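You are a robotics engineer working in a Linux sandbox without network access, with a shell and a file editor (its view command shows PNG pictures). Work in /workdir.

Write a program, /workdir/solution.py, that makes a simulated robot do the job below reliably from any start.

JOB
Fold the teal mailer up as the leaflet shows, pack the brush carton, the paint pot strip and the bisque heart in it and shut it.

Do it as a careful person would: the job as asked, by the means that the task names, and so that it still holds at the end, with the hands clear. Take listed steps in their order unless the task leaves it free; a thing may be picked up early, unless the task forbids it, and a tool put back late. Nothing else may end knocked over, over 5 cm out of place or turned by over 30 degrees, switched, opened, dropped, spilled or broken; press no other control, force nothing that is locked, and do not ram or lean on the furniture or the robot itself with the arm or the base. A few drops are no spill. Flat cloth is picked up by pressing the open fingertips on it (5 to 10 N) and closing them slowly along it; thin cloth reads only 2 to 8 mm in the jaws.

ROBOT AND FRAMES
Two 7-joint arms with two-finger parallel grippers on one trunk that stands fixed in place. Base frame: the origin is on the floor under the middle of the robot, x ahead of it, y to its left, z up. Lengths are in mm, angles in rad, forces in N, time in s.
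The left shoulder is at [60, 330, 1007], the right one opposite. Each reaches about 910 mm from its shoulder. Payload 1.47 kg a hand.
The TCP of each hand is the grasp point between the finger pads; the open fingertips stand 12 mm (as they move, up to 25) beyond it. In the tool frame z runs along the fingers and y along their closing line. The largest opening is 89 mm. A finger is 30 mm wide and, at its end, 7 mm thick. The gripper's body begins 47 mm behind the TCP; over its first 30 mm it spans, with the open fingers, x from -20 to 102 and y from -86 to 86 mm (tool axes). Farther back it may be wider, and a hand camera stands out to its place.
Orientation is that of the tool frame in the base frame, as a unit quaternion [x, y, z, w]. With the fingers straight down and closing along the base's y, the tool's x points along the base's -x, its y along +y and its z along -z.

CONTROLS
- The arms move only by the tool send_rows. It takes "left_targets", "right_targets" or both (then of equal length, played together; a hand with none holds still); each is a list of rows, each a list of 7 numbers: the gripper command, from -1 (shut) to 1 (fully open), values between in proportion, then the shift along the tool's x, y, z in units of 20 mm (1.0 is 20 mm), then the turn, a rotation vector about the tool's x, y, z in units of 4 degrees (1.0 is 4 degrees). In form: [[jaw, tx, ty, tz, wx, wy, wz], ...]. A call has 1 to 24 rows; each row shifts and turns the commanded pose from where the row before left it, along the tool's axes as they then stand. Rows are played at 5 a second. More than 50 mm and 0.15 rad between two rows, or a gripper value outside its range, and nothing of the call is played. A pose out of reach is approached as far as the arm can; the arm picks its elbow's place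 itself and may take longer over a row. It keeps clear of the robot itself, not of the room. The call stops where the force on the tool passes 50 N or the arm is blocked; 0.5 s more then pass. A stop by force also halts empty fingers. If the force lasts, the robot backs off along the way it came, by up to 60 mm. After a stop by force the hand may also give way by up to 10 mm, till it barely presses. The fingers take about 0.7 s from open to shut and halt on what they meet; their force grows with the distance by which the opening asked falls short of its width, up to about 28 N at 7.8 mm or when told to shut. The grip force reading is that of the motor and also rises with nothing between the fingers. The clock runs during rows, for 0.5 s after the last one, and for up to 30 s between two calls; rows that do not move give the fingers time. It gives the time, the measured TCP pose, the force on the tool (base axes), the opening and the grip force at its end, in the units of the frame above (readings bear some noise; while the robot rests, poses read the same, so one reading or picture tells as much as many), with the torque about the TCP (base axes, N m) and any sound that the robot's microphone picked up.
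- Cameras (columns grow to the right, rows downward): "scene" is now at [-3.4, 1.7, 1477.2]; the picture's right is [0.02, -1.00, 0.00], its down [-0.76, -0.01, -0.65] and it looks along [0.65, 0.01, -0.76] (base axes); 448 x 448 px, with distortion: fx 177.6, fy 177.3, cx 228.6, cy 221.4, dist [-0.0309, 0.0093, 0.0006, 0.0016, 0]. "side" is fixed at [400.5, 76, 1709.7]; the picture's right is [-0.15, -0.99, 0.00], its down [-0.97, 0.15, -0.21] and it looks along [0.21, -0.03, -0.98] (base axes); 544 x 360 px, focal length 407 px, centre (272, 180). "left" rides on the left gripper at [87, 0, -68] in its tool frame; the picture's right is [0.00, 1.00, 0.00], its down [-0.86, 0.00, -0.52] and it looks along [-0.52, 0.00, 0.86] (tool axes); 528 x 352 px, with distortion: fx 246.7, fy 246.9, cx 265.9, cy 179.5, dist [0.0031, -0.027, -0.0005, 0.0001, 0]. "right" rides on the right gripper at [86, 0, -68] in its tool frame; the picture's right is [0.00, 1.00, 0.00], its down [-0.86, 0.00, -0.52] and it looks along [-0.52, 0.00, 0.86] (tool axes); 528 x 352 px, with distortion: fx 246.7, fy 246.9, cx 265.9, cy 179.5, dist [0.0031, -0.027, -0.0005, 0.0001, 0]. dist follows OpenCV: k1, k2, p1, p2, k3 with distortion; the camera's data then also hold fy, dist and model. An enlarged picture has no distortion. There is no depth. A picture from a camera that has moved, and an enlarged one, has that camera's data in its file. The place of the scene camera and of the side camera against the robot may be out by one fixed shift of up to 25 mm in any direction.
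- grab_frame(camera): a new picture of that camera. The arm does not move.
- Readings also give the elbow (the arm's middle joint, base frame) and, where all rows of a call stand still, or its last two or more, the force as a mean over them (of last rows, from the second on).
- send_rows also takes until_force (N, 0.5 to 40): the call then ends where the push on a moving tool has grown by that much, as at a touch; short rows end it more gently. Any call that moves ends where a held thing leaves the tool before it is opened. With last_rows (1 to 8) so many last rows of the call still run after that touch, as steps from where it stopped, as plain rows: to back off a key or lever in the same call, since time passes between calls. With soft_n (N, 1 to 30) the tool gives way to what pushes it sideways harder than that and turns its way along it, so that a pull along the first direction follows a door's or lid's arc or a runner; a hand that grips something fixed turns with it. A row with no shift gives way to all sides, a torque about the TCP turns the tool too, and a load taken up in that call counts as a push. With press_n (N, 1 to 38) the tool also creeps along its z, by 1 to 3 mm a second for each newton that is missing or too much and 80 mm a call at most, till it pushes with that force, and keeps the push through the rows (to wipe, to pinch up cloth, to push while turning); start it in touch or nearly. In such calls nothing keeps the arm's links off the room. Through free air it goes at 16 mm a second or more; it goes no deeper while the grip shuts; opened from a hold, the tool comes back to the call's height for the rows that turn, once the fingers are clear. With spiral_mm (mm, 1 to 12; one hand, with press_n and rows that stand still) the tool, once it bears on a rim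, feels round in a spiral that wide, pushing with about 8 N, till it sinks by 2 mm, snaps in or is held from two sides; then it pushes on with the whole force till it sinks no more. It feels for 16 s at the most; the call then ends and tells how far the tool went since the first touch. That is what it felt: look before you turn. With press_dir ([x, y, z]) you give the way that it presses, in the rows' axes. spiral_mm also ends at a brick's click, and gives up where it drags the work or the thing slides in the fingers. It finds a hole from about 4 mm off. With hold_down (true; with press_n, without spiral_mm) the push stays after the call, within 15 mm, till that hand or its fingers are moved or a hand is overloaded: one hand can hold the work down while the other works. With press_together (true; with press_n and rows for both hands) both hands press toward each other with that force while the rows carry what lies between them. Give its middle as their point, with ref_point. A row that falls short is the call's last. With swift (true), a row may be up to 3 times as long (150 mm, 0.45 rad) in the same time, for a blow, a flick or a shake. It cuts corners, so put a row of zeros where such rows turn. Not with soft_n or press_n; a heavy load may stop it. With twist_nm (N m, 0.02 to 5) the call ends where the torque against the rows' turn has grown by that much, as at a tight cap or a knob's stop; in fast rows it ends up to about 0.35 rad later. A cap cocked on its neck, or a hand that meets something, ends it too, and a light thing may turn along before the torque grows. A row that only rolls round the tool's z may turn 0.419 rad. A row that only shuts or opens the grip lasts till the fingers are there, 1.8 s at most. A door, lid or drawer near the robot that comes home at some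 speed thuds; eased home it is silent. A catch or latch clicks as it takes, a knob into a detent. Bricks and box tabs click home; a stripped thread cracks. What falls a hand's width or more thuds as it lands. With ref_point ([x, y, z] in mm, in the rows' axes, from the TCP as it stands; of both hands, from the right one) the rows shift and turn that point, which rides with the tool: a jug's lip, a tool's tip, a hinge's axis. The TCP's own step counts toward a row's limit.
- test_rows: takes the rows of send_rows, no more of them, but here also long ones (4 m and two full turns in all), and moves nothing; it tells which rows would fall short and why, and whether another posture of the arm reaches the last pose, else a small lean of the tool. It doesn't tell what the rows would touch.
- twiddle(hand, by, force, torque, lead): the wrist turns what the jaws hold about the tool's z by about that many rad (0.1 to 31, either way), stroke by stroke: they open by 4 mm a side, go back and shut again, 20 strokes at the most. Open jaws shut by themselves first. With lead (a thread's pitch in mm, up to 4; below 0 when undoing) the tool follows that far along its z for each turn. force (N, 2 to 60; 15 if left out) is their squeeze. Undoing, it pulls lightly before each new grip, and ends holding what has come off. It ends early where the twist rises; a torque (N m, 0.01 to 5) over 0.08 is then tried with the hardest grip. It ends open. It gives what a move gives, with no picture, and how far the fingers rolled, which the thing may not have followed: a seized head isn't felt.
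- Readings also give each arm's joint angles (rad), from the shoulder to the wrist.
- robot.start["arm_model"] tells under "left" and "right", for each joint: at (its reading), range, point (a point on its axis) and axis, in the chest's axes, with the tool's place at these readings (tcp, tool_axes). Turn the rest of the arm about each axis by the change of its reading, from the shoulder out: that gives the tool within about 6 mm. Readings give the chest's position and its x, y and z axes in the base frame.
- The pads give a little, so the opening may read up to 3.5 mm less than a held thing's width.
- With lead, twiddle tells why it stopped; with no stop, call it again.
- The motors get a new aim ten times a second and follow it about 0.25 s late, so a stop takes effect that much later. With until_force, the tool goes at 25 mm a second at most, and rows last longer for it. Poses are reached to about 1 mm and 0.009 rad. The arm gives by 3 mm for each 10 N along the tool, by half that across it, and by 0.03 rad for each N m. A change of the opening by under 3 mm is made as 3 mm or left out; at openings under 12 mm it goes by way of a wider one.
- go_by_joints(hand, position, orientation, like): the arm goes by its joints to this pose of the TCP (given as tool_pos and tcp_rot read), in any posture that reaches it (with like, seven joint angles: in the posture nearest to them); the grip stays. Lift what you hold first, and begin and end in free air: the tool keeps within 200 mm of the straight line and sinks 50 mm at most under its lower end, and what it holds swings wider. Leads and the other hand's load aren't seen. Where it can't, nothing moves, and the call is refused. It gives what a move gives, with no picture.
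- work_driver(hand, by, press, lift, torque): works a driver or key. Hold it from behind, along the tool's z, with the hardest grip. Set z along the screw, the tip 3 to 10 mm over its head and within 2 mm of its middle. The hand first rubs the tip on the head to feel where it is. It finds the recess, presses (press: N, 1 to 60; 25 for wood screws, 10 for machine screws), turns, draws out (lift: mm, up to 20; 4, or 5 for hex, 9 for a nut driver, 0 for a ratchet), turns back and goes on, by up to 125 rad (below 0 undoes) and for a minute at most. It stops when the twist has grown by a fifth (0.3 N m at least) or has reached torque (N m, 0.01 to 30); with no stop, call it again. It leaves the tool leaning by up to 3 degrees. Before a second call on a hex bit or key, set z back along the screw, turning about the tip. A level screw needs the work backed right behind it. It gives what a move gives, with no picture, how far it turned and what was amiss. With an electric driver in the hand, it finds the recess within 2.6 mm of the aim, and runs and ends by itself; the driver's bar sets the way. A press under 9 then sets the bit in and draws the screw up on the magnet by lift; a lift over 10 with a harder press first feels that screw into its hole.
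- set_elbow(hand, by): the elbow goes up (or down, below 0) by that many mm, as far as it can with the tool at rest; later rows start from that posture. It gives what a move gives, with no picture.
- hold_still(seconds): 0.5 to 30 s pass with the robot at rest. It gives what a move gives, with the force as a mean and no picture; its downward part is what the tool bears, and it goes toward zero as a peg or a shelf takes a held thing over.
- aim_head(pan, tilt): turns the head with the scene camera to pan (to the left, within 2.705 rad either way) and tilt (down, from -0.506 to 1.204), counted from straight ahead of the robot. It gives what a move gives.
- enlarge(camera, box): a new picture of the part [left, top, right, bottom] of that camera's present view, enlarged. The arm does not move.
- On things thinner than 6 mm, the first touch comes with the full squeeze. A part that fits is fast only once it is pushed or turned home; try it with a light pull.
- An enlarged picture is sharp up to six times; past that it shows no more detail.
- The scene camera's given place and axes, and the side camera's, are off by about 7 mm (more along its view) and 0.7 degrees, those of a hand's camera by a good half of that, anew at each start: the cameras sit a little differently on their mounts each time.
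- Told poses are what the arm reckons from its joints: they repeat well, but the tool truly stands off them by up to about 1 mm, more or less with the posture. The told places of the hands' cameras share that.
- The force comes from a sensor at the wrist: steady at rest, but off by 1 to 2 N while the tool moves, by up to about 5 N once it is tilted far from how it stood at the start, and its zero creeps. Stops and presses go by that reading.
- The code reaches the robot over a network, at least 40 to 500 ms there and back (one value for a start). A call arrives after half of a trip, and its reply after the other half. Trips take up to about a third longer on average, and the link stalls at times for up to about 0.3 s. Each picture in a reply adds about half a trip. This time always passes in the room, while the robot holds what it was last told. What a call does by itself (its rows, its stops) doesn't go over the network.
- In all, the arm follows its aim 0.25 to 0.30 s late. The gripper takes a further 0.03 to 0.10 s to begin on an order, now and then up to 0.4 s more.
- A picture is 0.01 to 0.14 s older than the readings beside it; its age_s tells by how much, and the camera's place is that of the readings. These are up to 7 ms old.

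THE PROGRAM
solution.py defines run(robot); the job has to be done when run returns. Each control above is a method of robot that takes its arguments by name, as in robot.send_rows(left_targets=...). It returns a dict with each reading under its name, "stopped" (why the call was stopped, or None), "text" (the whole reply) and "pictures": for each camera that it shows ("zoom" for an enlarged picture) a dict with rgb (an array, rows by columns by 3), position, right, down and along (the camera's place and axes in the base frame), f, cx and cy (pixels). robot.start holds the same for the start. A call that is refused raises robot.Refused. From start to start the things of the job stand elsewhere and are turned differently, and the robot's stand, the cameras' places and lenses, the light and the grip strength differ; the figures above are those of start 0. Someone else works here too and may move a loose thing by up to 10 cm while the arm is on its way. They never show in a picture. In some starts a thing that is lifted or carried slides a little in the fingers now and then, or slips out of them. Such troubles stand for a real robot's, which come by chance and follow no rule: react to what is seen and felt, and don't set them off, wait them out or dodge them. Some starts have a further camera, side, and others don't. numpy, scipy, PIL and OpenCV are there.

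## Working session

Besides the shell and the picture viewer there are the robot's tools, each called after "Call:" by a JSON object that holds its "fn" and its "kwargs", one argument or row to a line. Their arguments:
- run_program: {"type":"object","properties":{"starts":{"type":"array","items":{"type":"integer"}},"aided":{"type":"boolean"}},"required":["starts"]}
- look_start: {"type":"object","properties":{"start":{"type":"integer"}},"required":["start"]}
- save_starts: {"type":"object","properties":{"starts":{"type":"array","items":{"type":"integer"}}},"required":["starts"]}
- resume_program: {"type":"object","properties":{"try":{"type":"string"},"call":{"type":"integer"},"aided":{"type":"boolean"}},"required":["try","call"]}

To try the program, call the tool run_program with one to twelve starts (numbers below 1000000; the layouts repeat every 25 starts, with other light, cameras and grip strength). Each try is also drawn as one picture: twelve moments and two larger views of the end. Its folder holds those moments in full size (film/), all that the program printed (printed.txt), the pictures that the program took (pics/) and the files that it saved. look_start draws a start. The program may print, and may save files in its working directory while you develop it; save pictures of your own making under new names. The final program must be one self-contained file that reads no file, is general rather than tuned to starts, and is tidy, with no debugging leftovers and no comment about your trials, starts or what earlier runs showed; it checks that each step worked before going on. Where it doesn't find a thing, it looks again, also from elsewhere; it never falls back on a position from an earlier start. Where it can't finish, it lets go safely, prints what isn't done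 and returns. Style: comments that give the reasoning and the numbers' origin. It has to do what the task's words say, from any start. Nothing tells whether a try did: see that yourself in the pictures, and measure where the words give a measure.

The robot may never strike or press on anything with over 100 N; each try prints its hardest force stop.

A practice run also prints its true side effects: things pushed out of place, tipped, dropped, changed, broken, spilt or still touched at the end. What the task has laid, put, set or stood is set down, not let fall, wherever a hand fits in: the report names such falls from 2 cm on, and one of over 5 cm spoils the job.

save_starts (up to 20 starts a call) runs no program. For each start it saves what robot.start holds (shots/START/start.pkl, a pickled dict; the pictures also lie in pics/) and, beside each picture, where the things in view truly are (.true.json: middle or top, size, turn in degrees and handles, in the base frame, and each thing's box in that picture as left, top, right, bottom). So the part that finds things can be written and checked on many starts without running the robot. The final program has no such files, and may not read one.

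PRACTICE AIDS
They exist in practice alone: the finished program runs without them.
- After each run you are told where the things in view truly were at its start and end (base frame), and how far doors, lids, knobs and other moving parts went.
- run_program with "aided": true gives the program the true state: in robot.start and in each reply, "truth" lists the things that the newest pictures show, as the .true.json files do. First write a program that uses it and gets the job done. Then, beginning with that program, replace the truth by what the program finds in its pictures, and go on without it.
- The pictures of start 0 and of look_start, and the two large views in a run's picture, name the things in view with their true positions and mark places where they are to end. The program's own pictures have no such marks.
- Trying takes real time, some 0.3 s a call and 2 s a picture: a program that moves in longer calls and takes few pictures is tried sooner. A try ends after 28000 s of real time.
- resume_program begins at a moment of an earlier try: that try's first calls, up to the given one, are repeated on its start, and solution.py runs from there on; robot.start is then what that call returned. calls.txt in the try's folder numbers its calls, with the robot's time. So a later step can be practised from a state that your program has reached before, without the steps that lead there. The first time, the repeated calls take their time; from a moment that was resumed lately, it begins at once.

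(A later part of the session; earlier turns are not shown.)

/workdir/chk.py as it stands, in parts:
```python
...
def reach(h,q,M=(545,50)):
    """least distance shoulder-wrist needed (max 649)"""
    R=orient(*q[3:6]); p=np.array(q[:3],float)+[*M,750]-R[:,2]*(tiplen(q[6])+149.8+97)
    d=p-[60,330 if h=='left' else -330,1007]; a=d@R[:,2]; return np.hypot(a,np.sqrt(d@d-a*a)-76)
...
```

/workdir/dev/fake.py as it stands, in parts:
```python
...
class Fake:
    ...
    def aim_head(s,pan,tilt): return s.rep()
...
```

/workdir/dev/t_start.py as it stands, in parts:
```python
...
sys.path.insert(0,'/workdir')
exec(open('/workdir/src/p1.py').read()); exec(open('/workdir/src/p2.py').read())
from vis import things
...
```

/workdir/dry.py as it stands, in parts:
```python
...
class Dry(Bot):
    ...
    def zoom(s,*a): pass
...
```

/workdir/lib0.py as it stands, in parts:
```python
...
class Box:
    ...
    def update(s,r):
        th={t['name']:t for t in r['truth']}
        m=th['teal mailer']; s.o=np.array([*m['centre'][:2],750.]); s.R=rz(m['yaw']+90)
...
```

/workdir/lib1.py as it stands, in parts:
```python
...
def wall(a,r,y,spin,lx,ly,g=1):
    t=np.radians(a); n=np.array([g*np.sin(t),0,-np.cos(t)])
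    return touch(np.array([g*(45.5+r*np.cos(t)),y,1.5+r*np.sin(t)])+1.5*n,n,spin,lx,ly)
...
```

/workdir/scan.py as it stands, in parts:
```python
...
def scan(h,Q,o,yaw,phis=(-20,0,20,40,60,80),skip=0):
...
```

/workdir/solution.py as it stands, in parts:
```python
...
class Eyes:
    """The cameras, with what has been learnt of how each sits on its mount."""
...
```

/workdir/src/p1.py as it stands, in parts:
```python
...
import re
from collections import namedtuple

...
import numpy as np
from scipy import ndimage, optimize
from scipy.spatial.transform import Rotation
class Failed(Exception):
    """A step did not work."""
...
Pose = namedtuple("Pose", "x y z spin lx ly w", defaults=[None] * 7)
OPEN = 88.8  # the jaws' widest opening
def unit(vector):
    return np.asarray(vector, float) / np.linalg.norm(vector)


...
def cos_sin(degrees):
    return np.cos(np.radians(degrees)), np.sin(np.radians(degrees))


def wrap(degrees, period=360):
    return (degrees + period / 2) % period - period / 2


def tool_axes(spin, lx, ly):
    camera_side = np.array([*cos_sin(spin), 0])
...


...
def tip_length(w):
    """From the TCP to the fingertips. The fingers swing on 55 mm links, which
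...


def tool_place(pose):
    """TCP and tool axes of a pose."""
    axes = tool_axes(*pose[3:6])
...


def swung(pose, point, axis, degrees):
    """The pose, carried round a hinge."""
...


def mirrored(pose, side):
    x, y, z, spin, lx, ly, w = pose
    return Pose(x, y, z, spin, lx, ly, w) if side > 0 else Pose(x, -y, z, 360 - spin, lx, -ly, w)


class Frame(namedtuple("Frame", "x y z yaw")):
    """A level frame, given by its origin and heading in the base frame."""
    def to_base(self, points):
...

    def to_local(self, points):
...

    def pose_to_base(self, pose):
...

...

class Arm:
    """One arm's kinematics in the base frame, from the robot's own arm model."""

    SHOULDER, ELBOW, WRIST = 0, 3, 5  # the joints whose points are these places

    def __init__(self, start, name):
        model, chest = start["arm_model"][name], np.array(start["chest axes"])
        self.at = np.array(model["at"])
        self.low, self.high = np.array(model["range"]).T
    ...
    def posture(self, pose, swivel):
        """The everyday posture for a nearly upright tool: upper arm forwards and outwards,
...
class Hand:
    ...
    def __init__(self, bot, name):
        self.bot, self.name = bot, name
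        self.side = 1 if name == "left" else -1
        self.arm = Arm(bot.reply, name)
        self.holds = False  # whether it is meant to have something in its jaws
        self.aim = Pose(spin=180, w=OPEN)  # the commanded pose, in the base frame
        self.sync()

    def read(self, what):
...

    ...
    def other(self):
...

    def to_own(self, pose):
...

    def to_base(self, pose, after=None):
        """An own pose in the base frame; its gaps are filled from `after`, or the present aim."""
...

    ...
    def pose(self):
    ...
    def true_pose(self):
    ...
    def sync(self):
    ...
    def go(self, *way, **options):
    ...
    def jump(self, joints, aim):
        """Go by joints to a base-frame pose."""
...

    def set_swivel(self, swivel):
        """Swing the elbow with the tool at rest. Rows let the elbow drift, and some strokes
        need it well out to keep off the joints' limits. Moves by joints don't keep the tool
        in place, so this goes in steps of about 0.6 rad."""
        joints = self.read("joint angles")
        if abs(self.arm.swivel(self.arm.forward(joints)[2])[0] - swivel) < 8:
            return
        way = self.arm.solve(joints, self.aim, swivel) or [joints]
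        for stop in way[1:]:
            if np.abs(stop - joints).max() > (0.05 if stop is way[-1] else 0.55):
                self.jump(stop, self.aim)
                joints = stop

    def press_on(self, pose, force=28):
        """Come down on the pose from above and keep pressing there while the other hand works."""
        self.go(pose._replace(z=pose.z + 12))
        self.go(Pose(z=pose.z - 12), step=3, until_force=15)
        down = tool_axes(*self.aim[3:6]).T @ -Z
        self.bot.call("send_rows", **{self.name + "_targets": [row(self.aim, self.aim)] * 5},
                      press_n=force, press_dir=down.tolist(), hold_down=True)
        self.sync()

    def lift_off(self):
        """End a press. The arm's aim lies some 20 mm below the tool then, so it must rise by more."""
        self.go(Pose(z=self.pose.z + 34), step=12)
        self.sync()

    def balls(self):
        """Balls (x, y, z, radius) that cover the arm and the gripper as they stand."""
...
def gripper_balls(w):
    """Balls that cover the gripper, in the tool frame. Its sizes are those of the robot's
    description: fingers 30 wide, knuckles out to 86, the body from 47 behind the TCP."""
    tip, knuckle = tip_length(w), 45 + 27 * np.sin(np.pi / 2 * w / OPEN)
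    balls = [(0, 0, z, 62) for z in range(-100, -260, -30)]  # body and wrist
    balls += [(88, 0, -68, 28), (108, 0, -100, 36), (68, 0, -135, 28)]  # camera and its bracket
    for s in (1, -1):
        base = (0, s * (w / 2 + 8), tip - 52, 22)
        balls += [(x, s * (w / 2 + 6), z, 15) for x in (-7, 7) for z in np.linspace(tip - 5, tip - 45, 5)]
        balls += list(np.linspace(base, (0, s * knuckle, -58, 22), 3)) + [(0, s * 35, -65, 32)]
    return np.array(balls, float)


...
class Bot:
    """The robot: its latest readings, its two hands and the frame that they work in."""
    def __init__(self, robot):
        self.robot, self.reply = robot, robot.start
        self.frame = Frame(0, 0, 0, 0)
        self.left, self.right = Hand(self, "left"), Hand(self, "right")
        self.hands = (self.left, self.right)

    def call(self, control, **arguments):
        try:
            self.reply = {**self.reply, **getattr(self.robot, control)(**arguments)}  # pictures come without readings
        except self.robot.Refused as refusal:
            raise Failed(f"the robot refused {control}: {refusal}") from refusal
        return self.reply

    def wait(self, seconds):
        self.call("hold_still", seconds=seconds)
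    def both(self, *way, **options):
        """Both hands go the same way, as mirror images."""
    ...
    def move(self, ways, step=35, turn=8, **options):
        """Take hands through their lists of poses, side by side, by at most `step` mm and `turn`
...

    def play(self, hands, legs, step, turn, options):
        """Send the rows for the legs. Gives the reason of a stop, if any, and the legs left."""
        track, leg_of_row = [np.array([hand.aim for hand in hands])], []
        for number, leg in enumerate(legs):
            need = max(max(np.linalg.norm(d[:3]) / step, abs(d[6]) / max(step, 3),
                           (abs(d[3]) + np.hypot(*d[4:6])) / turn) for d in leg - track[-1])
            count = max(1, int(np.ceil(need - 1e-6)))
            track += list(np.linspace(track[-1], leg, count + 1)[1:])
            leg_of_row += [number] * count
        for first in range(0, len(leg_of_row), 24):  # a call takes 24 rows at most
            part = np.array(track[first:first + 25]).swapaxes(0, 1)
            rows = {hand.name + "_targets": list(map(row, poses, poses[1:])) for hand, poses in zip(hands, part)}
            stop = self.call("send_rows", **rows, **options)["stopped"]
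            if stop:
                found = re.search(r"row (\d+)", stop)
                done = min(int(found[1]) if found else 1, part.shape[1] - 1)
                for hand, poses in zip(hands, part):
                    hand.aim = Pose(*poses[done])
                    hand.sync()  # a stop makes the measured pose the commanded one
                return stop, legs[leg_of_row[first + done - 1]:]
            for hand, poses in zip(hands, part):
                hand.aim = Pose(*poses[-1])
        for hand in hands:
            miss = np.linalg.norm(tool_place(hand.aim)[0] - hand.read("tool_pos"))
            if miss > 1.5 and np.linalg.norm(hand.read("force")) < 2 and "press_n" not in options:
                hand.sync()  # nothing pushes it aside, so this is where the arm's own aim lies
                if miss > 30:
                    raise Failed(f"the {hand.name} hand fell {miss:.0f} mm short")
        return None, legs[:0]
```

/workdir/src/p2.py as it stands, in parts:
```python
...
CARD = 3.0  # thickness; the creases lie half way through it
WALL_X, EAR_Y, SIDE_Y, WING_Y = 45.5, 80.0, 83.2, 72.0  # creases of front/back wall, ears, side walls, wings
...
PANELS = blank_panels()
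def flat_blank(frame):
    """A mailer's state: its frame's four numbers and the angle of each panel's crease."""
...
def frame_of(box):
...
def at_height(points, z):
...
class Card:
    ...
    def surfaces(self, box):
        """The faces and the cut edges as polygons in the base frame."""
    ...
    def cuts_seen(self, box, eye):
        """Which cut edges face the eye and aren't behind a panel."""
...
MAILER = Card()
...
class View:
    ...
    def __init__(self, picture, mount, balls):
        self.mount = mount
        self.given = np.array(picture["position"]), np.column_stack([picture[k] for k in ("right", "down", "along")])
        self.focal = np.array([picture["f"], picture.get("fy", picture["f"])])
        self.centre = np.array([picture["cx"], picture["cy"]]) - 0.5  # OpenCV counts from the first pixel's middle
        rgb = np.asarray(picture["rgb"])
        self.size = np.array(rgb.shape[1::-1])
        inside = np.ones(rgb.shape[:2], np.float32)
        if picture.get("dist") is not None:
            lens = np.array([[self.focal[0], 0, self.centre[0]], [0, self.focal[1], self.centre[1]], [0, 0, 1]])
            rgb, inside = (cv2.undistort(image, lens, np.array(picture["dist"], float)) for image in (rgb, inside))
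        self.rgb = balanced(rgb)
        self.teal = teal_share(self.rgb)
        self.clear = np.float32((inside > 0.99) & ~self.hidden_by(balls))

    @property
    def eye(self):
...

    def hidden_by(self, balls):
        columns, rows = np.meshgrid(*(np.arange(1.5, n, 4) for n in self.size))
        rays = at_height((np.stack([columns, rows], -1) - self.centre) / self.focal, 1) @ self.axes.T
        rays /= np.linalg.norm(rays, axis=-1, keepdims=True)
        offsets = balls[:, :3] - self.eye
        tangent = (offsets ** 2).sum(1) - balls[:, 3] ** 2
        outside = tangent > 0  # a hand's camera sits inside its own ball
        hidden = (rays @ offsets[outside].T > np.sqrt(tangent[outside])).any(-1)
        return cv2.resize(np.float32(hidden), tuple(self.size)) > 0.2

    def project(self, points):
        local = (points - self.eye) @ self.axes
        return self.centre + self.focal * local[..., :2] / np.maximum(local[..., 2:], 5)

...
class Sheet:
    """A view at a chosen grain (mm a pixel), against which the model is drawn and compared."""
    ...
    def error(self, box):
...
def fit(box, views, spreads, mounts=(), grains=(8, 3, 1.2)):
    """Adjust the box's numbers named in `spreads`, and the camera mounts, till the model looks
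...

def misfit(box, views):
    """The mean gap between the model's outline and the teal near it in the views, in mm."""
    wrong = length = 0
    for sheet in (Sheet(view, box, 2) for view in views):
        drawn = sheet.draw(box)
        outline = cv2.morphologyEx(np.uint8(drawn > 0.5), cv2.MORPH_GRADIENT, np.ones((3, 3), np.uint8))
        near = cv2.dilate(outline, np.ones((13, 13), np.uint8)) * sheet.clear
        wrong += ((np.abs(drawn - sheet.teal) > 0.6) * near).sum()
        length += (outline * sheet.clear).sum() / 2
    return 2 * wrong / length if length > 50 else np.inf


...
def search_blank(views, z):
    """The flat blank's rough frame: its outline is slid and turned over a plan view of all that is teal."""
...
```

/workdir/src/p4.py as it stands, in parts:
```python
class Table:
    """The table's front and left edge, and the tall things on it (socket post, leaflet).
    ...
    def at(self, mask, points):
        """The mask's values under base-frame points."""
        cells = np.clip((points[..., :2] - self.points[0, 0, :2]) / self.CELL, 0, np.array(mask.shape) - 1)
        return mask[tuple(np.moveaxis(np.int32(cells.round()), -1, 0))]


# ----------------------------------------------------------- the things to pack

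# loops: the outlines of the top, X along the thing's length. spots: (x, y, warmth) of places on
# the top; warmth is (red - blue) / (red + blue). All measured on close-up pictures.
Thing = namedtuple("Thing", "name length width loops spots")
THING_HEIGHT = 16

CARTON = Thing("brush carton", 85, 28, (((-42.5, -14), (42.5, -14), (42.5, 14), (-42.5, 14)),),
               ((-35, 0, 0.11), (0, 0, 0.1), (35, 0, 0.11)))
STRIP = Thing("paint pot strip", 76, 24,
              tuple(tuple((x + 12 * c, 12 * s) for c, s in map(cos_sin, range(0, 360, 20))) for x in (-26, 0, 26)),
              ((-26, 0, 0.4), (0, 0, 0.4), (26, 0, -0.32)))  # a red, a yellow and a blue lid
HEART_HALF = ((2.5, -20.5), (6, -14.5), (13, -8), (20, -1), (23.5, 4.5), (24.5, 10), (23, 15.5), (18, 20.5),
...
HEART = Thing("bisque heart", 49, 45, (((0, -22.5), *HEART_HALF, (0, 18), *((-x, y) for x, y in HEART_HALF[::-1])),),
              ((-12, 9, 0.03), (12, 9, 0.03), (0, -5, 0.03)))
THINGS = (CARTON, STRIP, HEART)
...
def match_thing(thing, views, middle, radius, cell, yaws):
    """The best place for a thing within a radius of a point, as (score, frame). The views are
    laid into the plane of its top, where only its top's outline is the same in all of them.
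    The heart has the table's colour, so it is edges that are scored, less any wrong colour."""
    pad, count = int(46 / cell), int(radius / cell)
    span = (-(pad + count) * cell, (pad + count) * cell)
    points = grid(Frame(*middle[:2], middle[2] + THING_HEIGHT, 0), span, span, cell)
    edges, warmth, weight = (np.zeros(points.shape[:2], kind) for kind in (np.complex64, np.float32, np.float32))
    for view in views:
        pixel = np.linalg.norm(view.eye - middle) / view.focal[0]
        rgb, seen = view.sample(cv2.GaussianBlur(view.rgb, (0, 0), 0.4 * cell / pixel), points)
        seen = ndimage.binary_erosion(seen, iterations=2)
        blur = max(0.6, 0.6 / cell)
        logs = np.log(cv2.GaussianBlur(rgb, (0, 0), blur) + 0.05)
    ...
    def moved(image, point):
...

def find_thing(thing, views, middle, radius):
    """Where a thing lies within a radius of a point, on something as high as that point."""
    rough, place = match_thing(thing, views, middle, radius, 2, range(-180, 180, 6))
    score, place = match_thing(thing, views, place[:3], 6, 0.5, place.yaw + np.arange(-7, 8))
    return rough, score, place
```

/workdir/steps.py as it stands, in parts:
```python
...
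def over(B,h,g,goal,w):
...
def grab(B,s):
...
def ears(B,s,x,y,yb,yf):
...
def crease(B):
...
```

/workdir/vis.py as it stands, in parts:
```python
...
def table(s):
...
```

```bash
cd /workdir && python3 - <<'E'
s=open('src/p4.py').read()
s=s.replace('''# the top; warmth is (red - blue) / (red + blue). All measured on close-up pictures.
Thing = namedtuple("Thing", "name length width loops spots")''','''# the top; warmth is (red - blue) / (red + blue). All measured on close-up pictures.
# least: the score that a match needs; the plainer the thing, the better clutter can mimic it.
Thing = namedtuple("Thing", "name length width loops spots least")''')
s=s.replace("(35, 0, 0.11)))","(35, 0, 0.11)), 0.38)").replace("(26, 0, -0.32)))  #","(26, 0, -0.32)), 0.25)  #").replace("(0, -5, 0.03)))","(0, -5, 0.03)), 0.47)")
a=s.index("def find_thing")
s=s[:a]+'''def find_thing(thing, views, middle, radius):
    """Where a thing lies within a radius of a point, on something as high as that point; or None."""
    _, place = match_thing(thing, views, middle, radius, 2, range(-180, 180, 6))
    score, place = match_thing(thing, views, place[:3], 6, 0.5, place.yaw + np.arange(-7, 8))
    return place if score > thing.least else None
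'''
s=s.replace("    pad, count = int(46 / cell), int(radius / cell)\n","    pad, count = int(46 / cell), int(radius / cell)  # no thing reaches 46 mm from its middle\n")
s=s.replace('''        return mask[tuple(np.moveaxis(np.int32(cells.round()), -1, 0))]
''','''        return mask[tuple(np.moveaxis(np.int32(cells.round()), -1, 0))]

    def blot(self, view):
        """Mask the tall things in a view, for the leaflet's drawings are as teal as the mailer."""
        rays = view.rays()
        hits = view.eye + rays * (view.eye[2] - self.z) / np.maximum(-rays[..., 2:], 0.01)
        view.hide(self.at(self.taken, hits) | (hits[..., 0] > self.X_RANGE[1]))
''')
open('src/p4.py','w').write(s)

s=open('src/p2.py').read()
s=s.replace('''        self.clear = np.float32((inside > 0.99) & ~self.hidden_by(balls))
''','''        self.clear = np.float32(inside > 0.99)
        offsets = balls[:, :3] - self.eye
        tangents = (offsets ** 2).sum(1) - balls[:, 3] ** 2
        outside = tangents > 0  # a hand's camera sits inside its own ball
        self.hide((self.rays() @ offsets[outside].T > np.sqrt(tangents[outside])).any(-1))
''')
a=s.index("    def hidden_by"); b=s.index("    def project")
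s=s[:a]+'''    def rays(self):
        """The directions of every fourth pixel."""
        columns, rows = np.meshgrid(*(np.arange(1.5, n, 4) for n in self.size))
        rays = at_height((np.stack([columns, rows], -1) - self.centre) / self.focal, 1) @ self.axes.T
        return rays / np.linalg.norm(rays, axis=-1, keepdims=True)

    def hide(self, rays):
        self.clear *= cv2.resize(np.float32(rays), tuple(self.size)) < 0.2

'''+s[b:]
s=s.replace('''def misfit(box, views):''','''def scan(box, views, choices, grain):
    """Give the box the best of some sets of values; of equally good ones the first."""
    sheets = [Sheet(view, box, grain) for view in views]

    def cost(choice):
        trial = {**box, **choice}
        for sheet in sheets:
            sheet.cuts = MAILER.cuts_seen(trial, sheet.view.eye) & (grain < 5)
        return sum((sheet.error(trial) ** 2).sum() for sheet in sheets)

    box.update(min(choices, key=cost))


def track(box, views, folded):
    """Follow the box in new views. The creases named in `folded` may stand at any angle,
    since a step may have failed; the others change little."""
    place = dict(x=15, y=15, yaw=8)
    fit(box, views, {**place, **dict.fromkeys(folded, 20)}, grains=(8, 3))
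    for name in folded:
        scan(box, views, [{name: angle} for angle in (box[name], *np.arange(0.0, 130, 6))], 2)
    creases = {name: 15 if name in folded else 5 for name in PANELS if name != "floor"}
    fit(box, views, {**place, **creases}, grains=(3, 1.2))


def misfit(box, views):''')
open('src/p2.py','w').write(s)

s=open('src/p1.py').read()
s=s.replace('''def mirrored(pose, side):''','''def opened(pose, w):
    """The pose with another opening, and the TCP left where it is."""
    tcp, axes = tool_place(pose)
    return Pose(*(tcp + axes[:, 2] * tip_length(w)), *pose[3:6], w)


def backed(pose, mm):
    """The pose, drawn back along the fingers."""
    return Pose(*(pose[:3] - mm * tool_axes(*pose[3:6])[:, 2]), *pose[3:])


def mirrored(pose, side):''')
s=s.replace('''        self.holds = False  # whether it is meant to have something in its jaws
''','''        self.holds = False  # whether it is meant to have something in its jaws
        self.presses = False  # whether it holds the mailer down
''')
s=s.replace('''hold_down=True)
        self.sync()
''','''hold_down=True)
        self.sync()
        self.presses = True
''')
s=s.replace('''        self.go(Pose(z=self.pose.z + 34), step=12)
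''','''        self.presses = False
        self.go(Pose(z=self.pose.z + 34), step=12)
''')
s=s.replace('''    def set_swivel(self, swivel):''','''    def fly(self, pose, swivel=EASY_SWIVEL):
        """Go by joints, in the everyday posture, to a high pose, or as near to it as is in easy reach."""
        aim = self.to_base(pose)
        for _ in range(30):
            joints = self.arm.posture(aim, swivel)
            if joints is not None and joints[Arm.ELBOW] > 0.95:  # the elbow stays well bent
                return self.jump(joints, aim)
            x, y = aim[:2] + 15 * unit(self.arm.shoulder[:2] - aim[:2])
            aim = aim._replace(x=x, y=y)
        raise Failed(f"the {self.name} hand cannot get over its work")

    def set_swivel(self, swivel):''')
s=s.replace('''class Arm:''','''EASY_SWIVEL = 35  # the elbow's swivel that leaves the most room to the joints' limits


class Arm:''')
s=s.replace('''    balls = [(0, 0, z, 62) for z in range(-100, -260, -30)]  # body and wrist
''','''    balls = [(0, y, z, 44) for y in (-18, 18) for z in range(-95, -160, -25)]  # body
    balls += [(0, 0, z, 54) for z in range(-175, -260, -25)]  # wrist
''')
s=s.replace('''        self.hands = (self.left, self.right)

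    def call(''','''        self.hands = (self.left, self.right)
        self.clicks = 0

    def call(''')
s=s.replace('''        try:
            self.reply = {**self.reply, **getattr(self.robot, control)(**arguments)}  # pictures come without readings
        except self.robot.Refused as refusal:
            raise Failed(f"the robot refused {control}: {refusal}") from refusal
        return self.reply
''','''        try:
            reply = getattr(self.robot, control)(**arguments)
        except self.robot.Refused as refusal:
            raise Failed(f"the robot refused {control}: {refusal}") from refusal
        self.reply = {**self.reply, **reply}  # pictures come without readings
        self.clicks += "click" in reply["text"]
        return reply
''')
s=s.replace('''    def play(self, hands, legs''','''    def sweep(self, frame, hands, **options):
        """Move the frame to a new place, with hands riding on it."""
        count = int(abs(frame.yaw - self.frame.yaw) / 5) + 1  # arcs, not chords, or two hands would squeeze
        frames = [Frame(*between) for between in np.linspace(self.frame, frame, count + 1)[1:]]
        self.move({hand: [hand.to_own(between.pose_to_base(mirrored(hand.pose, hand.side))) for between in frames]
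                   for hand in hands}, **options)
        self.frame = frame

    def play(self, hands, legs''')
open('src/p1.py','w').write(s)
E
cat > src/p3.py <<'E'


# ------------------------------------------------------------------- the survey

USUAL_TABLE = 750  # only a first guess at the table's height; it is measured by touch
LOOK_HEIGHT = 275  # fingertips above the table; a hand camera then sees the whole blank
# Spreads of the camera mounts (mm, degrees), from the robot's description.
HAND_MOUNT, HEAD_MOUNT = (4, 0.4), (15, 0.7)


def locate_blank(bot, eyes, views):
    """The blank to within a centimetre: from the given views, else with the hands drawn aside."""
    for y in (0, 300, -300, None):
        frame = views and search_blank(views, USUAL_TABLE)
        if frame:
            box = flat_blank(frame)
            fit(box, views, dict(x=50, y=50, z=30, yaw=15), grains=(8, 3))
            return box
        if y is None:
            raise Failed("the mailer is nowhere to be seen")
        bot.frame = Frame(0, 0, USUAL_TABLE, 0)
        for hand in bot.hands:
            hand.fly(Pose(450, 330, LOOK_HEIGHT + 50, 200, 0, 0, OPEN))
        eyes.aim_head(np.array([600, y, USUAL_TABLE]))
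        views = [eyes.overview, eyes.grab("left"), eyes.grab("right")]


def calibrate(bot, eyes, box):
    """Learn each camera's mount from the blank, which is a flat target of known size. The wrists
    roll between pictures, so a mount's error shows as a shift that turns with the hand.
    Height can't be told from the mounts' errors that way, so it is felt.
    Gives the wide views, or None if the views don't agree because the blank was moved."""
    middle = frame_of(box).to_base([60, 0, 0])
    bot.frame = Frame(*middle, 0)
    eyes.aim_head(middle)
    wide = []
    for spin in (190, 270, 450):
        for hand in sorted(bot.hands, key=lambda hand: hand.pose.y):  # the one in the other's way first
            hand.fly(Pose(-60, 190, LOOK_HEIGHT, spin, 0, 0, OPEN))
        wide += [eyes.grab("left"), eyes.grab("right")]
    wide.append(eyes.zoom(middle, 430))
    close = [eyes.zoom(middle, 250)]

    bot.frame = frame_of(box)._replace(yaw=0)
    hand = bot.left if box["y"] > 0 else bot.right
    hand.go(Pose(0, 30, 90, w=0), Pose(z=25))
    if not hand.go(Pose(z=-15), step=3, until_force=2):
        raise Failed("the table is not at the height at which it was seen")
    box["z"] += hand.true_pose.z - CARD
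    hand.go(Pose(z=110))
    close.append(eyes.grab(hand.name))
    hand.go(Pose(-60, 190, LOOK_HEIGHT))
    mounts = [(mount, *(HEAD_MOUNT if camera == "scene" else HAND_MOUNT)) for camera, mount in eyes.mounts.items()]
    fit(box, wide[:-1] + close, dict(x=50, y=50, yaw=15), mounts)
    return wide if max(misfit(box, views) for views in (wide[:2], wide[2:], close[1:])) < 1.2 else None
E
cat > src/p5.py <<'E'


# -------------------------------------------------------------- the job's state

# A free hand's places, out of the way, with its camera on the box.
BESIDE = Pose(-20, 190, 100, 270, 0, 45, 0)
HOME = Pose(-20, 200, 230, 270, 0, 55, 0)  # also above the post and the upright lid


class Job:
    """What is known of the scene, and the means to keep that up to date."""

    def __init__(self, robot):
        self.bot = Bot(robot)
        self.eyes = Eyes(self.bot)
        self.left, self.right = self.hands = self.bot.hands
        self.box = self.table = None
        self.places = {}  # where the things lie that have been seen and aren't packed yet
        self.packed = {}

    def survey(self):
        views = [self.eyes.view(camera, self.bot.robot.start["pictures"][camera]) for camera in self.eyes.mounts]
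        for _ in range(3):
            self.box = locate_blank(self.bot, self.eyes, views)
            views = calibrate(self.bot, self.eyes, self.box)
            if views:
                break
            self.eyes = Eyes(self.bot)
        else:
            raise Failed("the pictures of the mailer don't agree")
        self.bot.frame = frame_of(self.box)
        middle = np.array([np.mean(Table.X_RANGE), self.box["y"], self.box["z"]])
        found = {thing: find_thing(thing, views, middle, 480) for thing in THINGS}
        self.places = {thing: place for thing, place in found.items() if place}
        self.table = Table(views, self.box, self.places)

    def views(self):
        corners = np.vstack(MAILER.surfaces(self.box)[0])
        middle = (corners.min(0) + corners.max(0)) / 2
        views = [self.eyes.zoom(middle, np.linalg.norm(corners - middle, axis=1).max() + 20),
                 self.eyes.grab("left"), self.eyes.grab("right")]
        for view in views:
            self.table.blot(view)
        return views

    def look(self, expected=()):
        """Measure the box anew. `expected` holds the angles that the last step should have left."""
        self.box.update(expected)
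        views = self.views()
        track(self.box, views, list(expected))
        self.bot.frame = frame_of(self.box)

    def stage(self, behind, room, yaw):
        """A place for the box, so far behind the table's edge, with that much room on its right.
        It stays at least 85 mm left of the robot's middle: further right, the right arm's wrist
        comes too near the trunk in the low strokes at the table's edge."""
        return Frame(self.table.front + behind, max(85, self.table.right + room), self.table.z, yaw)

    def is_at(self, frame, along, across, turn):
        x, y, _ = frame.to_local(frame_of(self.box)[:3])
        return abs(x) < along and abs(y) < across and abs(wrap(self.box["yaw"] - frame.yaw)) < turn

    def retreat(self):
        """Let go, back out the way the fingers point and go home, as far as each of these can be done."""
        for hand in sorted(self.hands, key=lambda hand: hand.holds or hand.presses):  # the holder last
            with suppress(Failed):
                if hand.presses:
                    hand.lift_off()
                hand.holds = False
                hand.sync()
                if hand.width > hand.aim.w + 1:  # something is between the jaws
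                    hand.go(opened(hand.pose, min(OPEN, hand.width + 14)), step=OPEN)
                hand.go(backed(hand.pose, 90), step=15)
            with suppress(Failed):
                hand.go(Pose(z=max(hand.pose.z, HOME.z)))
        self.go_home()

    def go_home(self):
        if self.box:
            self.bot.frame = frame_of(self.box)._replace(yaw=0)
            for hand in sorted(self.hands, key=lambda hand: hand.pose.y):
                hand.fly(HOME)
                hand.go(Pose())  # a move by joints leaves the jaws as they were
            self.bot.frame = frame_of(self.box)


# ---------------------------------------------------------- front and back wall

# The corners of the shut fingertips in the tool's axes, from their middle.
FINGERTIPS = np.array([(x * a, y * b, z) for a, b, z in ((15, 7, 0), (10, 15, -10)) for x in (-1, 1) for y in (-1, 1)])
# Card springs back to about 0.55 of the angle at which it was held for some seconds (0.5 after
# one second). So a crease that is to stand at 90 is folded to 150 or more and held there.
DWELL = 5


def pushing(hinge, flat, upright, angle, radius, spin, lx, ly):
    """The pose in which the shut fingertips hold a panel at an angle, touching its outside at a
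    radius from a point on its crease. The panel points along `flat` at 0 and `upright` at 90."""
    c, s = cos_sin(angle)
    normal = s * flat - c * upright
    foremost = (FINGERTIPS @ tool_axes(spin, lx, ly).T @ normal).min()
    return Pose(*(hinge + radius * (c * flat + s * upright) + (CARD / 2 - foremost) * normal), spin, lx, ly, 0)


def on_back(angle, radius, y, *attitude):
    return pushing(np.array([WALL_X, y, CARD / 2]), X, Z, angle, radius, *attitude)


def on_front(angle, radius, y, *attitude):
    return pushing(np.array([-WALL_X, y, CARD / 2]), -X, Z, angle, radius, *attitude)


def edge_stage(job):
    """The front wall overhangs by 42 mm, and the right hand has room to hold the floor."""
    return job.stage(60, 410, 0)


def touch_down(hand):
    """Lower the fingertips till they touch, and give their height."""
    hand.go(Pose(z=-4), step=2, until_force=2)
    return hand.true_pose.z


# The V between a back ear and a wing; a fingertip on the table fits in it with 2 mm to spare.
NOTCH = Pose(106.5, 114, 8, 450, 0, 0, 0)


def drag_by_notches(job, goal):
    """A fingertip in each notch cages the blank without squeezing it. Slowly, or they ride up on it."""
    job.bot.both(NOTCH._replace(z=60))
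    for hand in job.hands:
        hand.set_swivel(0)
    job.bot.both(NOTCH)
    for hand in job.hands:
        if touch_down(hand) > 0.6 * CARD:  # on the card: try a little further out
            hand.go(Pose(z=NOTCH.z), Pose(y=NOTCH.y + 4))
            touch_down(hand)
        hand.aim = hand.aim._replace(z=hand.aim.z)
    job.bot.both(Pose())
    job.bot.sweep(goal, job.hands, step=3, turn=1.2)
    job.box.update(goal._asdict())
    job.bot.both(Pose(z=110))


def drag_by_pressing(job, goal):
    """Where the notches are out of reach, or the arms would cross, open fingertips pressed on the
    blank take it along. It slips by about a third, so this only brings it nearer."""
    start = frame_of(job.box)
    turn = np.clip(wrap(goal.yaw - start.yaw), -50, 50)
    middle = np.array([50, 0, 0])
    job.bot.frame = Frame(*start.to_base(middle), -turn / 2)
    job.bot.both(Pose(0, 100, 60, 450, 0, 0, 60), Pose(z=10))
    for hand in job.hands:
        touch_down(hand)
    job.bot.sweep(Frame(*goal.to_base(middle), turn / 2), job.hands, step=4, turn=1.5, press_n=9)
    for hand in job.hands:
        hand.sync()
    job.bot.both(Pose(z=110))
    place = start.to_base(middle) * 0.3 + goal.to_base(middle) * 0.7
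    yaw = start.yaw + 0.7 * turn
    job.box.update(Frame(*Frame(*place, yaw).to_base(-middle), yaw)._asdict())


def slide_to_edge(job):
    """Flat card can't be got hold of on a bare table, so the blank goes to the table's edge."""
    goal = edge_stage(job)
    if job.is_at(goal, 5, 20, 3):
        return
    job.bot.frame = frame_of(job.box)._replace(yaw=0)
    for hand in sorted(job.hands, key=lambda hand: hand.pose.y):
        hand.fly(Pose(20, 170, HOME.z, 450, 0, 0, 0), swivel=10)
    job.look()
    for _ in range(10):
        job.box["yaw"] = wrap(job.box["yaw"])
        job.bot.frame = frame_of(job.box)
        postures = [hand.arm.posture(hand.to_base(NOTCH._replace(z=110)), 0) for hand in job.hands]
        if abs(job.box["yaw"]) < 40 and all(joints is not None and joints[Arm.ELBOW] > 0.7 for joints in postures):
            drag_by_notches(job, goal)
        else:
            drag_by_pressing(job, goal)
        job.look()
        if job.is_at(goal, 5, 20, 3):
            return
    raise Failed("the blank doesn't come to the table's edge")


# Leaning far forward, the right hand holds the floor down under the path of the lid.
BACK_HOLD = Pose(-18, 10, 22, 180, -58, 18, 0)


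def lift_back_wall(job):
    """Pressing the overhang down rocks the lid up, and a finger slips under it. That finger then
    swings lid and back wall over together; the wall's crease has the longer lever and gives first."""
    left, right = job.hands
    flat = job.box["back"] < 15
    if flat:
        slide_to_edge(job)
    job.bot.move({left: [Pose(152, 170, 70, 270, 0, 45, 0)], right: [Pose(-107, 25, 40, 180, 0, 0, 0)]})
    left.set_swivel(50)
    right.set_swivel(25)
    if flat:
        right.go(Pose(z=6))
        right.go(Pose(z=-8), step=2)  # about 19 degrees of tilt
    left.go(Pose(152, 150, 24, 270, 0, 72))
    left.go(Pose(y=60))  # under the lid itself, for a wing would bend
    right.go(Pose(z=8), step=3)
    # The hand turns with the lid, so that the fingertip doesn't slide on it and drag the blank round.
    way = [on_back(angle, 107, 60, *attitude) for angle, *attitude in (
        (35, 248, 6, 83), (45, 240, 10, 83), (57, 228, 14, 81), (70, 217, 18, 77), (90, 205, 20, 72),
        (105, 200, 20, 67), (120, 200, 18, 60), (140, 200, 14, 50))]
    left.go(way[0], step=8, turn=4)
    right.go(Pose(z=45), BACK_HOLD._replace(z=55))
    right.press_on(BACK_HOLD)
    left.go(*way[1:], step=12)
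    job.bot.wait(0.7)
    left.go(*way[-2:0:-1], step=20)
    left.go(Pose(y=170), Pose(135, 170, 70, 360, 10, 35))
    job.look({"back": 64, "lid": 0})


def set_back_wall(job):
    """From behind, low on the wall itself so that the lid's crease stays straight, fold it far over."""
    left, right = job.hands
    if not right.presses:
        right.go(BACK_HOLD._replace(y=60, z=110), BACK_HOLD._replace(z=55))
        right.press_on(BACK_HOLD)
    left.go(Pose(135, 170, 70, 360, 10, 35, 0), Pose(118, 140, 42, 360, 22, 33), Pose(110, 40, 42))
    left.go(*(on_back(angle, radius, y, 360, lx, ly) for angle, radius, y, lx, ly in (
        (70, 50, 38, 22, 33), (95, 48, 35, 20, 30), (115, 46, 30, 12, 25), (135, 46, 25, 5, 20))), step=8)
    left.go(on_back(160, 46, 25, 360, 0, 20), step=4)  # the ears meet the side walls here, and the arm gives
    job.bot.wait(DWELL)
    left.go(*(on_back(angle, 46, 30, 360, lx, 25) for angle, lx in ((135, 5), (115, 12), (95, 20), (75, 23))), step=10)
    left.go(Pose(95, 70, 70, 360, 15, 30), Pose(110, 200, 90))
    right.lift_off()
    job.bot.move({right: [Pose(-60, 20, 70, 180, -30, 10), Pose(-90, 70, 120, 180, -10, 0)],
                  left: [Pose(), Pose(60, 220, 100, 270, 0, 35)]})
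    job.look({"back": 85, "lid": 0})


BEFORE_FRONT = Pose(-125, 30, 50, 360, -42, 10, 0)


def lift_front_wall(job):
    """The left hand holds the floor down; the right one comes up under the overhang."""
    left, right = job.hands
    job.bot.move({left: [Pose(60, 220, 100, 270, 0, 35, 0)], right: [Pose(-90, 70, 120, 180, -10, 0, 0)]})
    left.set_swivel(55)
    right.set_swivel(20)
    job.bot.move({left: [Pose(-5, 190, 100, 180, -5, 35), Pose(-5, 45, 50)],
                  right: [Pose(-120, 70, 120, 360, -10, 0), BEFORE_FRONT]})
    left.press_on(Pose(-5, 45, 12))
    right.go(Pose(-123, 30, -30), Pose(x=-98))
    # The radius shrinks as the wall rises, or its top edge would catch under the fingertips.
    way = [on_front(angle, radius, 30, 360, -44, 10) for angle, radius in (
        (-8, 51), (10, 50), (30, 48), (50, 44), (75, 39), (100, 38), (75, 39), (50, 42), (30, 44))]
    right.go(*way[:6], step=8)
    job.bot.wait(0.7)
    right.go(*way[6:], BEFORE_FRONT, step=15)
    left.lift_off()
    job.look({"front": 50})


def set_front_wall(job):
    """With the holder moved back out of its way, the front wall is folded far over."""
    left, right = job.hands
    if left.pose.y > 100:
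        job.bot.move({left: [Pose(0, 150, 100, 180, -5, 35, 0), Pose(5, 55, 60)],
                      right: [Pose(-120, 70, 120, 360, -10, 0, 0), BEFORE_FRONT]})
    left.press_on(Pose(22, 58, 12, 180, -12, 45))
    right.go(*(on_front(angle, radius, 20, 360, -44, 10) for angle, radius in (
        (45, 42), (70, 39), (95, 38), (115, 38), (135, 39))), step=8)
    right.go(on_front(154, 39, 20, 360, -44, 10), step=4)
    job.bot.wait(DWELL)
    right.go(*(on_front(angle, 38, 20, 360, -44, 10) for angle in (135, 115, 95, 75)), step=10)
    right.go(Pose(-100, 40, 90, 360, -30, 10))
    left.lift_off()
    left.go(Pose(0, 130, 100, 180, -5, 35), BESIDE)
    job.look({"front": 80})


# ---------------------------------------------------------- ears and side walls

def take_box(job, hand):
    """Grip the front wall from above, leaning in its plane. That sets it upright, too."""
    if hand.other.holds:
        hand.go(BESIDE._replace(z=130))
        let_box_go(hand.other)
        job.look()
    hand.go(Pose(-49, 55, 115, 450, 0, 27, 36))
    hand.set_swivel(25 if hand is job.left else -5)
    hand.go(Pose(-47, 28, 17))
    hand.go(Pose(w=0), step=10)
    if not 1 < hand.width < 6:
        raise Failed(f"the front wall is not in the jaws; they read {hand.width:.1f} mm")
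    hand.holds = True
    job.box["front"] = 90


def let_box_go(hand):
    hand.holds = False
    hand.go(Pose(w=30))
    hand.go(Pose(y=60, z=115))
    hand.go(Pose(-45, 170, 130, 340, 0, 30, 0), BESIDE._replace(z=130))


def bring_box(job, holder, goal):
    """The holder slides the box to a place and keeps it there. The other hand comes along beside it."""
    if holder.holds and job.is_at(goal, 12, 12, 4):
        return
    if not holder.holds:
        take_box(job, holder)
    holder.other.go(BESIDE)
    job.bot.sweep(goal, job.hands, step=12, turn=4)
    job.box.update(goal._asdict())
    job.look()


def side_stage(job, hand, turned=True):
    """Where a hand works on its side of the box, lying nearly flat. That side is turned towards
    the robot, more so on the right, where the wrist has to pass in front of the post."""
    return job.stage(110, 415, 10) if hand is job.left else job.stage(110, 455, -28 if turned else -20)


# Nearly flat, camera up: the fingers' broad sides lie level and the gripper clears the table.
FLAT = (270, 0, 68)
EAR_Z = 21  # half way up the part of an ear that has its full length


def come_low(job, hand):
    hand.go(BESIDE)
    hand.set_swivel(50 if hand is job.left else 30)
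    hand.go(Pose(-40, 145, 40, *FLAT))


def fold_front_ear(job, hand):
    """A fingertip goes round the ear's crease and presses it back against the front wall."""
    bring_box(job, hand.other, side_stage(job, hand, turned=False))
    come_low(job, hand)
    way = [pushing(np.array([-WALL_X - 1, EAR_Y, EAR_Z]), Y, X, angle, radius, *FLAT)
           for angle, radius in ((45, 30), (65, 29), (90, 23), (112, 22), (145, 32), (172, 36))]
    hand.go(Pose(-72, 135, EAR_Z), Pose(y=109))
    hand.go(Pose(x=-55), *way, step=8)
    job.bot.wait(2)
    hand.go(*way[-2:0:-1], step=15)
    hand.go(Pose(y=135), BESIDE)
    job.look({f"{hand.name} front ear": 90})


def fold_back_ear(job, hand):
    """Nothing holds the back wall, so the jaws open on the way: one finger stays behind the wall,
    the other takes the ear round, and at last they pinch the two together."""
    bring_box(job, hand.other, side_stage(job, hand))
    come_low(job, hand)

    def jaws(inner, outer, y):
        return Pose((inner + outer) / 2, y, EAR_Z, *FLAT, outer - inner)

    hand.go(Pose(0, 140, 24), Pose(80, 134, EAR_Z), Pose(85, 109))
    hand.go(Pose(55, 109), Pose(32, 111), step=8)  # far out on the ear, or it wedges against the side wall
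    hand.go(Pose(18, 102), Pose(14, 94), Pose(21, 93.5), step=8)
    # Keeping towards the wall lifts the ear's corner over the slot in the floor.
    hand.go(jaws(22, 59, 92), jaws(26, 59, 86), jaws(29, 58, 76), step=8)
    hand.go(jaws(32, 51, 68), jaws(34, 49, 54), step=8)
    hand.go(jaws(44, 44, 54), step=20)
    job.bot.wait(0.5)
    hand.go(jaws(33, 49, 54), step=20)
    hand.go(jaws(30, 49, 70), jaws(26, 49.5, 92), step=12)
    hand.go(Pose(y=134), Pose(w=0), Pose(0, 140, 30), BESIDE)
    job.look({f"{hand.name} back ear": 92})


# (Y, Z) of the inner and the outer fingertip while the inner wall is rolled over the ears.
# The outer one stays on the outer wall; the inner one keeps to the inner wall's outside.
ROLL = (((88, 92), (117, 51)), ((66, 91), (93, 50)), ((53, 78), (85.5, 46)), ((45, 60), (85, 42)),
        ((47, 43), (85, 36)), ((54, 28), (85, 28)), ((56, 19), (85.5, 19)), ((67, 19), (85, 19)))
SIDE_X = -8  # a little forward of the middle, so that the gripper's body clears the lid


def fold_side_wall(job, hand):
    """Raise the side wall, roll it over the ears and press its tab into the slot."""
    holder, side = hand.other, hand.name
    bring_box(job, holder, side_stage(job, hand))
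    held = holder.pose

    def under(angle, radius, lean):
        return pushing(np.array([SIDE_X, SIDE_Y, CARD / 2]), Y, Z, angle, radius, 180, 0, lean)

    def jaws(inner, outer):
        (y, z), (dy, dz) = np.add(inner, outer) / 2, np.subtract(outer, inner)
        return Pose(SIDE_X, y, z, 180, 0, np.degrees(np.arctan2(-dz, dy)), np.hypot(dy, dz))

    hand.go(BESIDE)
    hand.set_swivel(55 if hand is job.left else 35)
    hand.go(Pose(SIDE_X, 215, 90, 180, 0, 45, 0), Pose(y=225, z=30, ly=52))
    holder.go(swung(held, SIDE_Y * Y, -X, 14), step=5, turn=3)  # lifts the flat wall's end by 68 mm
    hand.go(Pose(y=176, z=18), step=15)
    job.bot.move({holder: [held], hand: [under(25, 100, 52)]}, step=5, turn=2)
    hand.go(under(45, 98, 54), under(60, 96, 55), under(75, 95, 55), under(88, 94, 55), step=8)
    for fingertips in ROLL:
        hand.go(jaws(*fingertips), step=5, turn=4)
    clicks = job.bot.clicks
    hand.go(Pose(y=80, w=0), step=30)
    job.bot.wait(0.5)
    # Pinched, the wall can't slide down. So the inner finger alone wipes it down, 3 mm into its way.
    inside = hand.true_pose.y - hand.width / 2
    hand.go(Pose(y=inside + 15, w=24), step=4)
    hand.go(Pose(z=9), step=2)
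    hand.go(Pose(y=inside + 5), step=5)
    hand.go(Pose(z=78))
    hand.go(Pose(0, 79, 68, w=0))
    for force in (6, 10):  # on the wall's top, till the tab clicks
        hand.go(Pose(z=45), step=2, until_force=force)
    hand.go(Pose(x=-10, z=110), Pose(-20, 150, 130, 200, 0, 25), BESIDE._replace(z=130))
    job.latched[side] = job.bot.clicks > clicks
    job.look({f"{side} wall": 89, f"{side} top": 85, f"{side} inner": 95})
E
sed -i 's/^from collections import namedtuple/from collections import namedtuple\nfrom contextlib import suppress/; s/^from scipy import ndimage, optimize/from scipy import ndimage\nfrom scipy.spatial import cKDTree/' src/p1.py
python3 - <<'E'
s=open('/workdir/src/p5.py').read()
s=s.replace("        hand.aim = hand.aim._replace(z=hand.aim.z)\n    job.bot.both(Pose())\n","        hand.go(Pose(z=hand.pose.z + 0.3))\n")
s=s.replace("        self.packed = {}\n","        self.packed = {}\n        self.latched = dict(left=False, right=False)\n")
open('/workdir/src/p5.py','w').write(s)
E
grep -rn "click" runs/044*/printed.txt | cut -c1-200 | head -5; grep -n "grab w" runs/044*/printed.txt | cut -c1-80
```

```text
31:275 wiped l(-45.5 27.1 16.9) F(0.5 -2.9 0.7) r(-8.6 -87.5 11.8) F(-0.4 3.7 2.3) M[540, 128, 751] -28 t0 F=90 B=85 lfe=93 rfe=89 lbe=92 rbe=89 lo=1 ro=90 rt=81 ri=99 heard: click
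1:140 grab w2.8 r(-46.9 -28.4 16.8) F(0.1 0.1 1.2) M[489, 59, 752] 1 t0 F=90 B=8
14:195 grab w2.8 l(-47.3 27.8 16.8) F(0.5 0.2 0.0) M[537, 89, 752] 10 t0 F=90 B=
35:302 grab w3.2 r(-47.0 -29.6 17.4) F(0.2 -0.9 3.4) M[539, 130, 752] -28 t0 F=9
```

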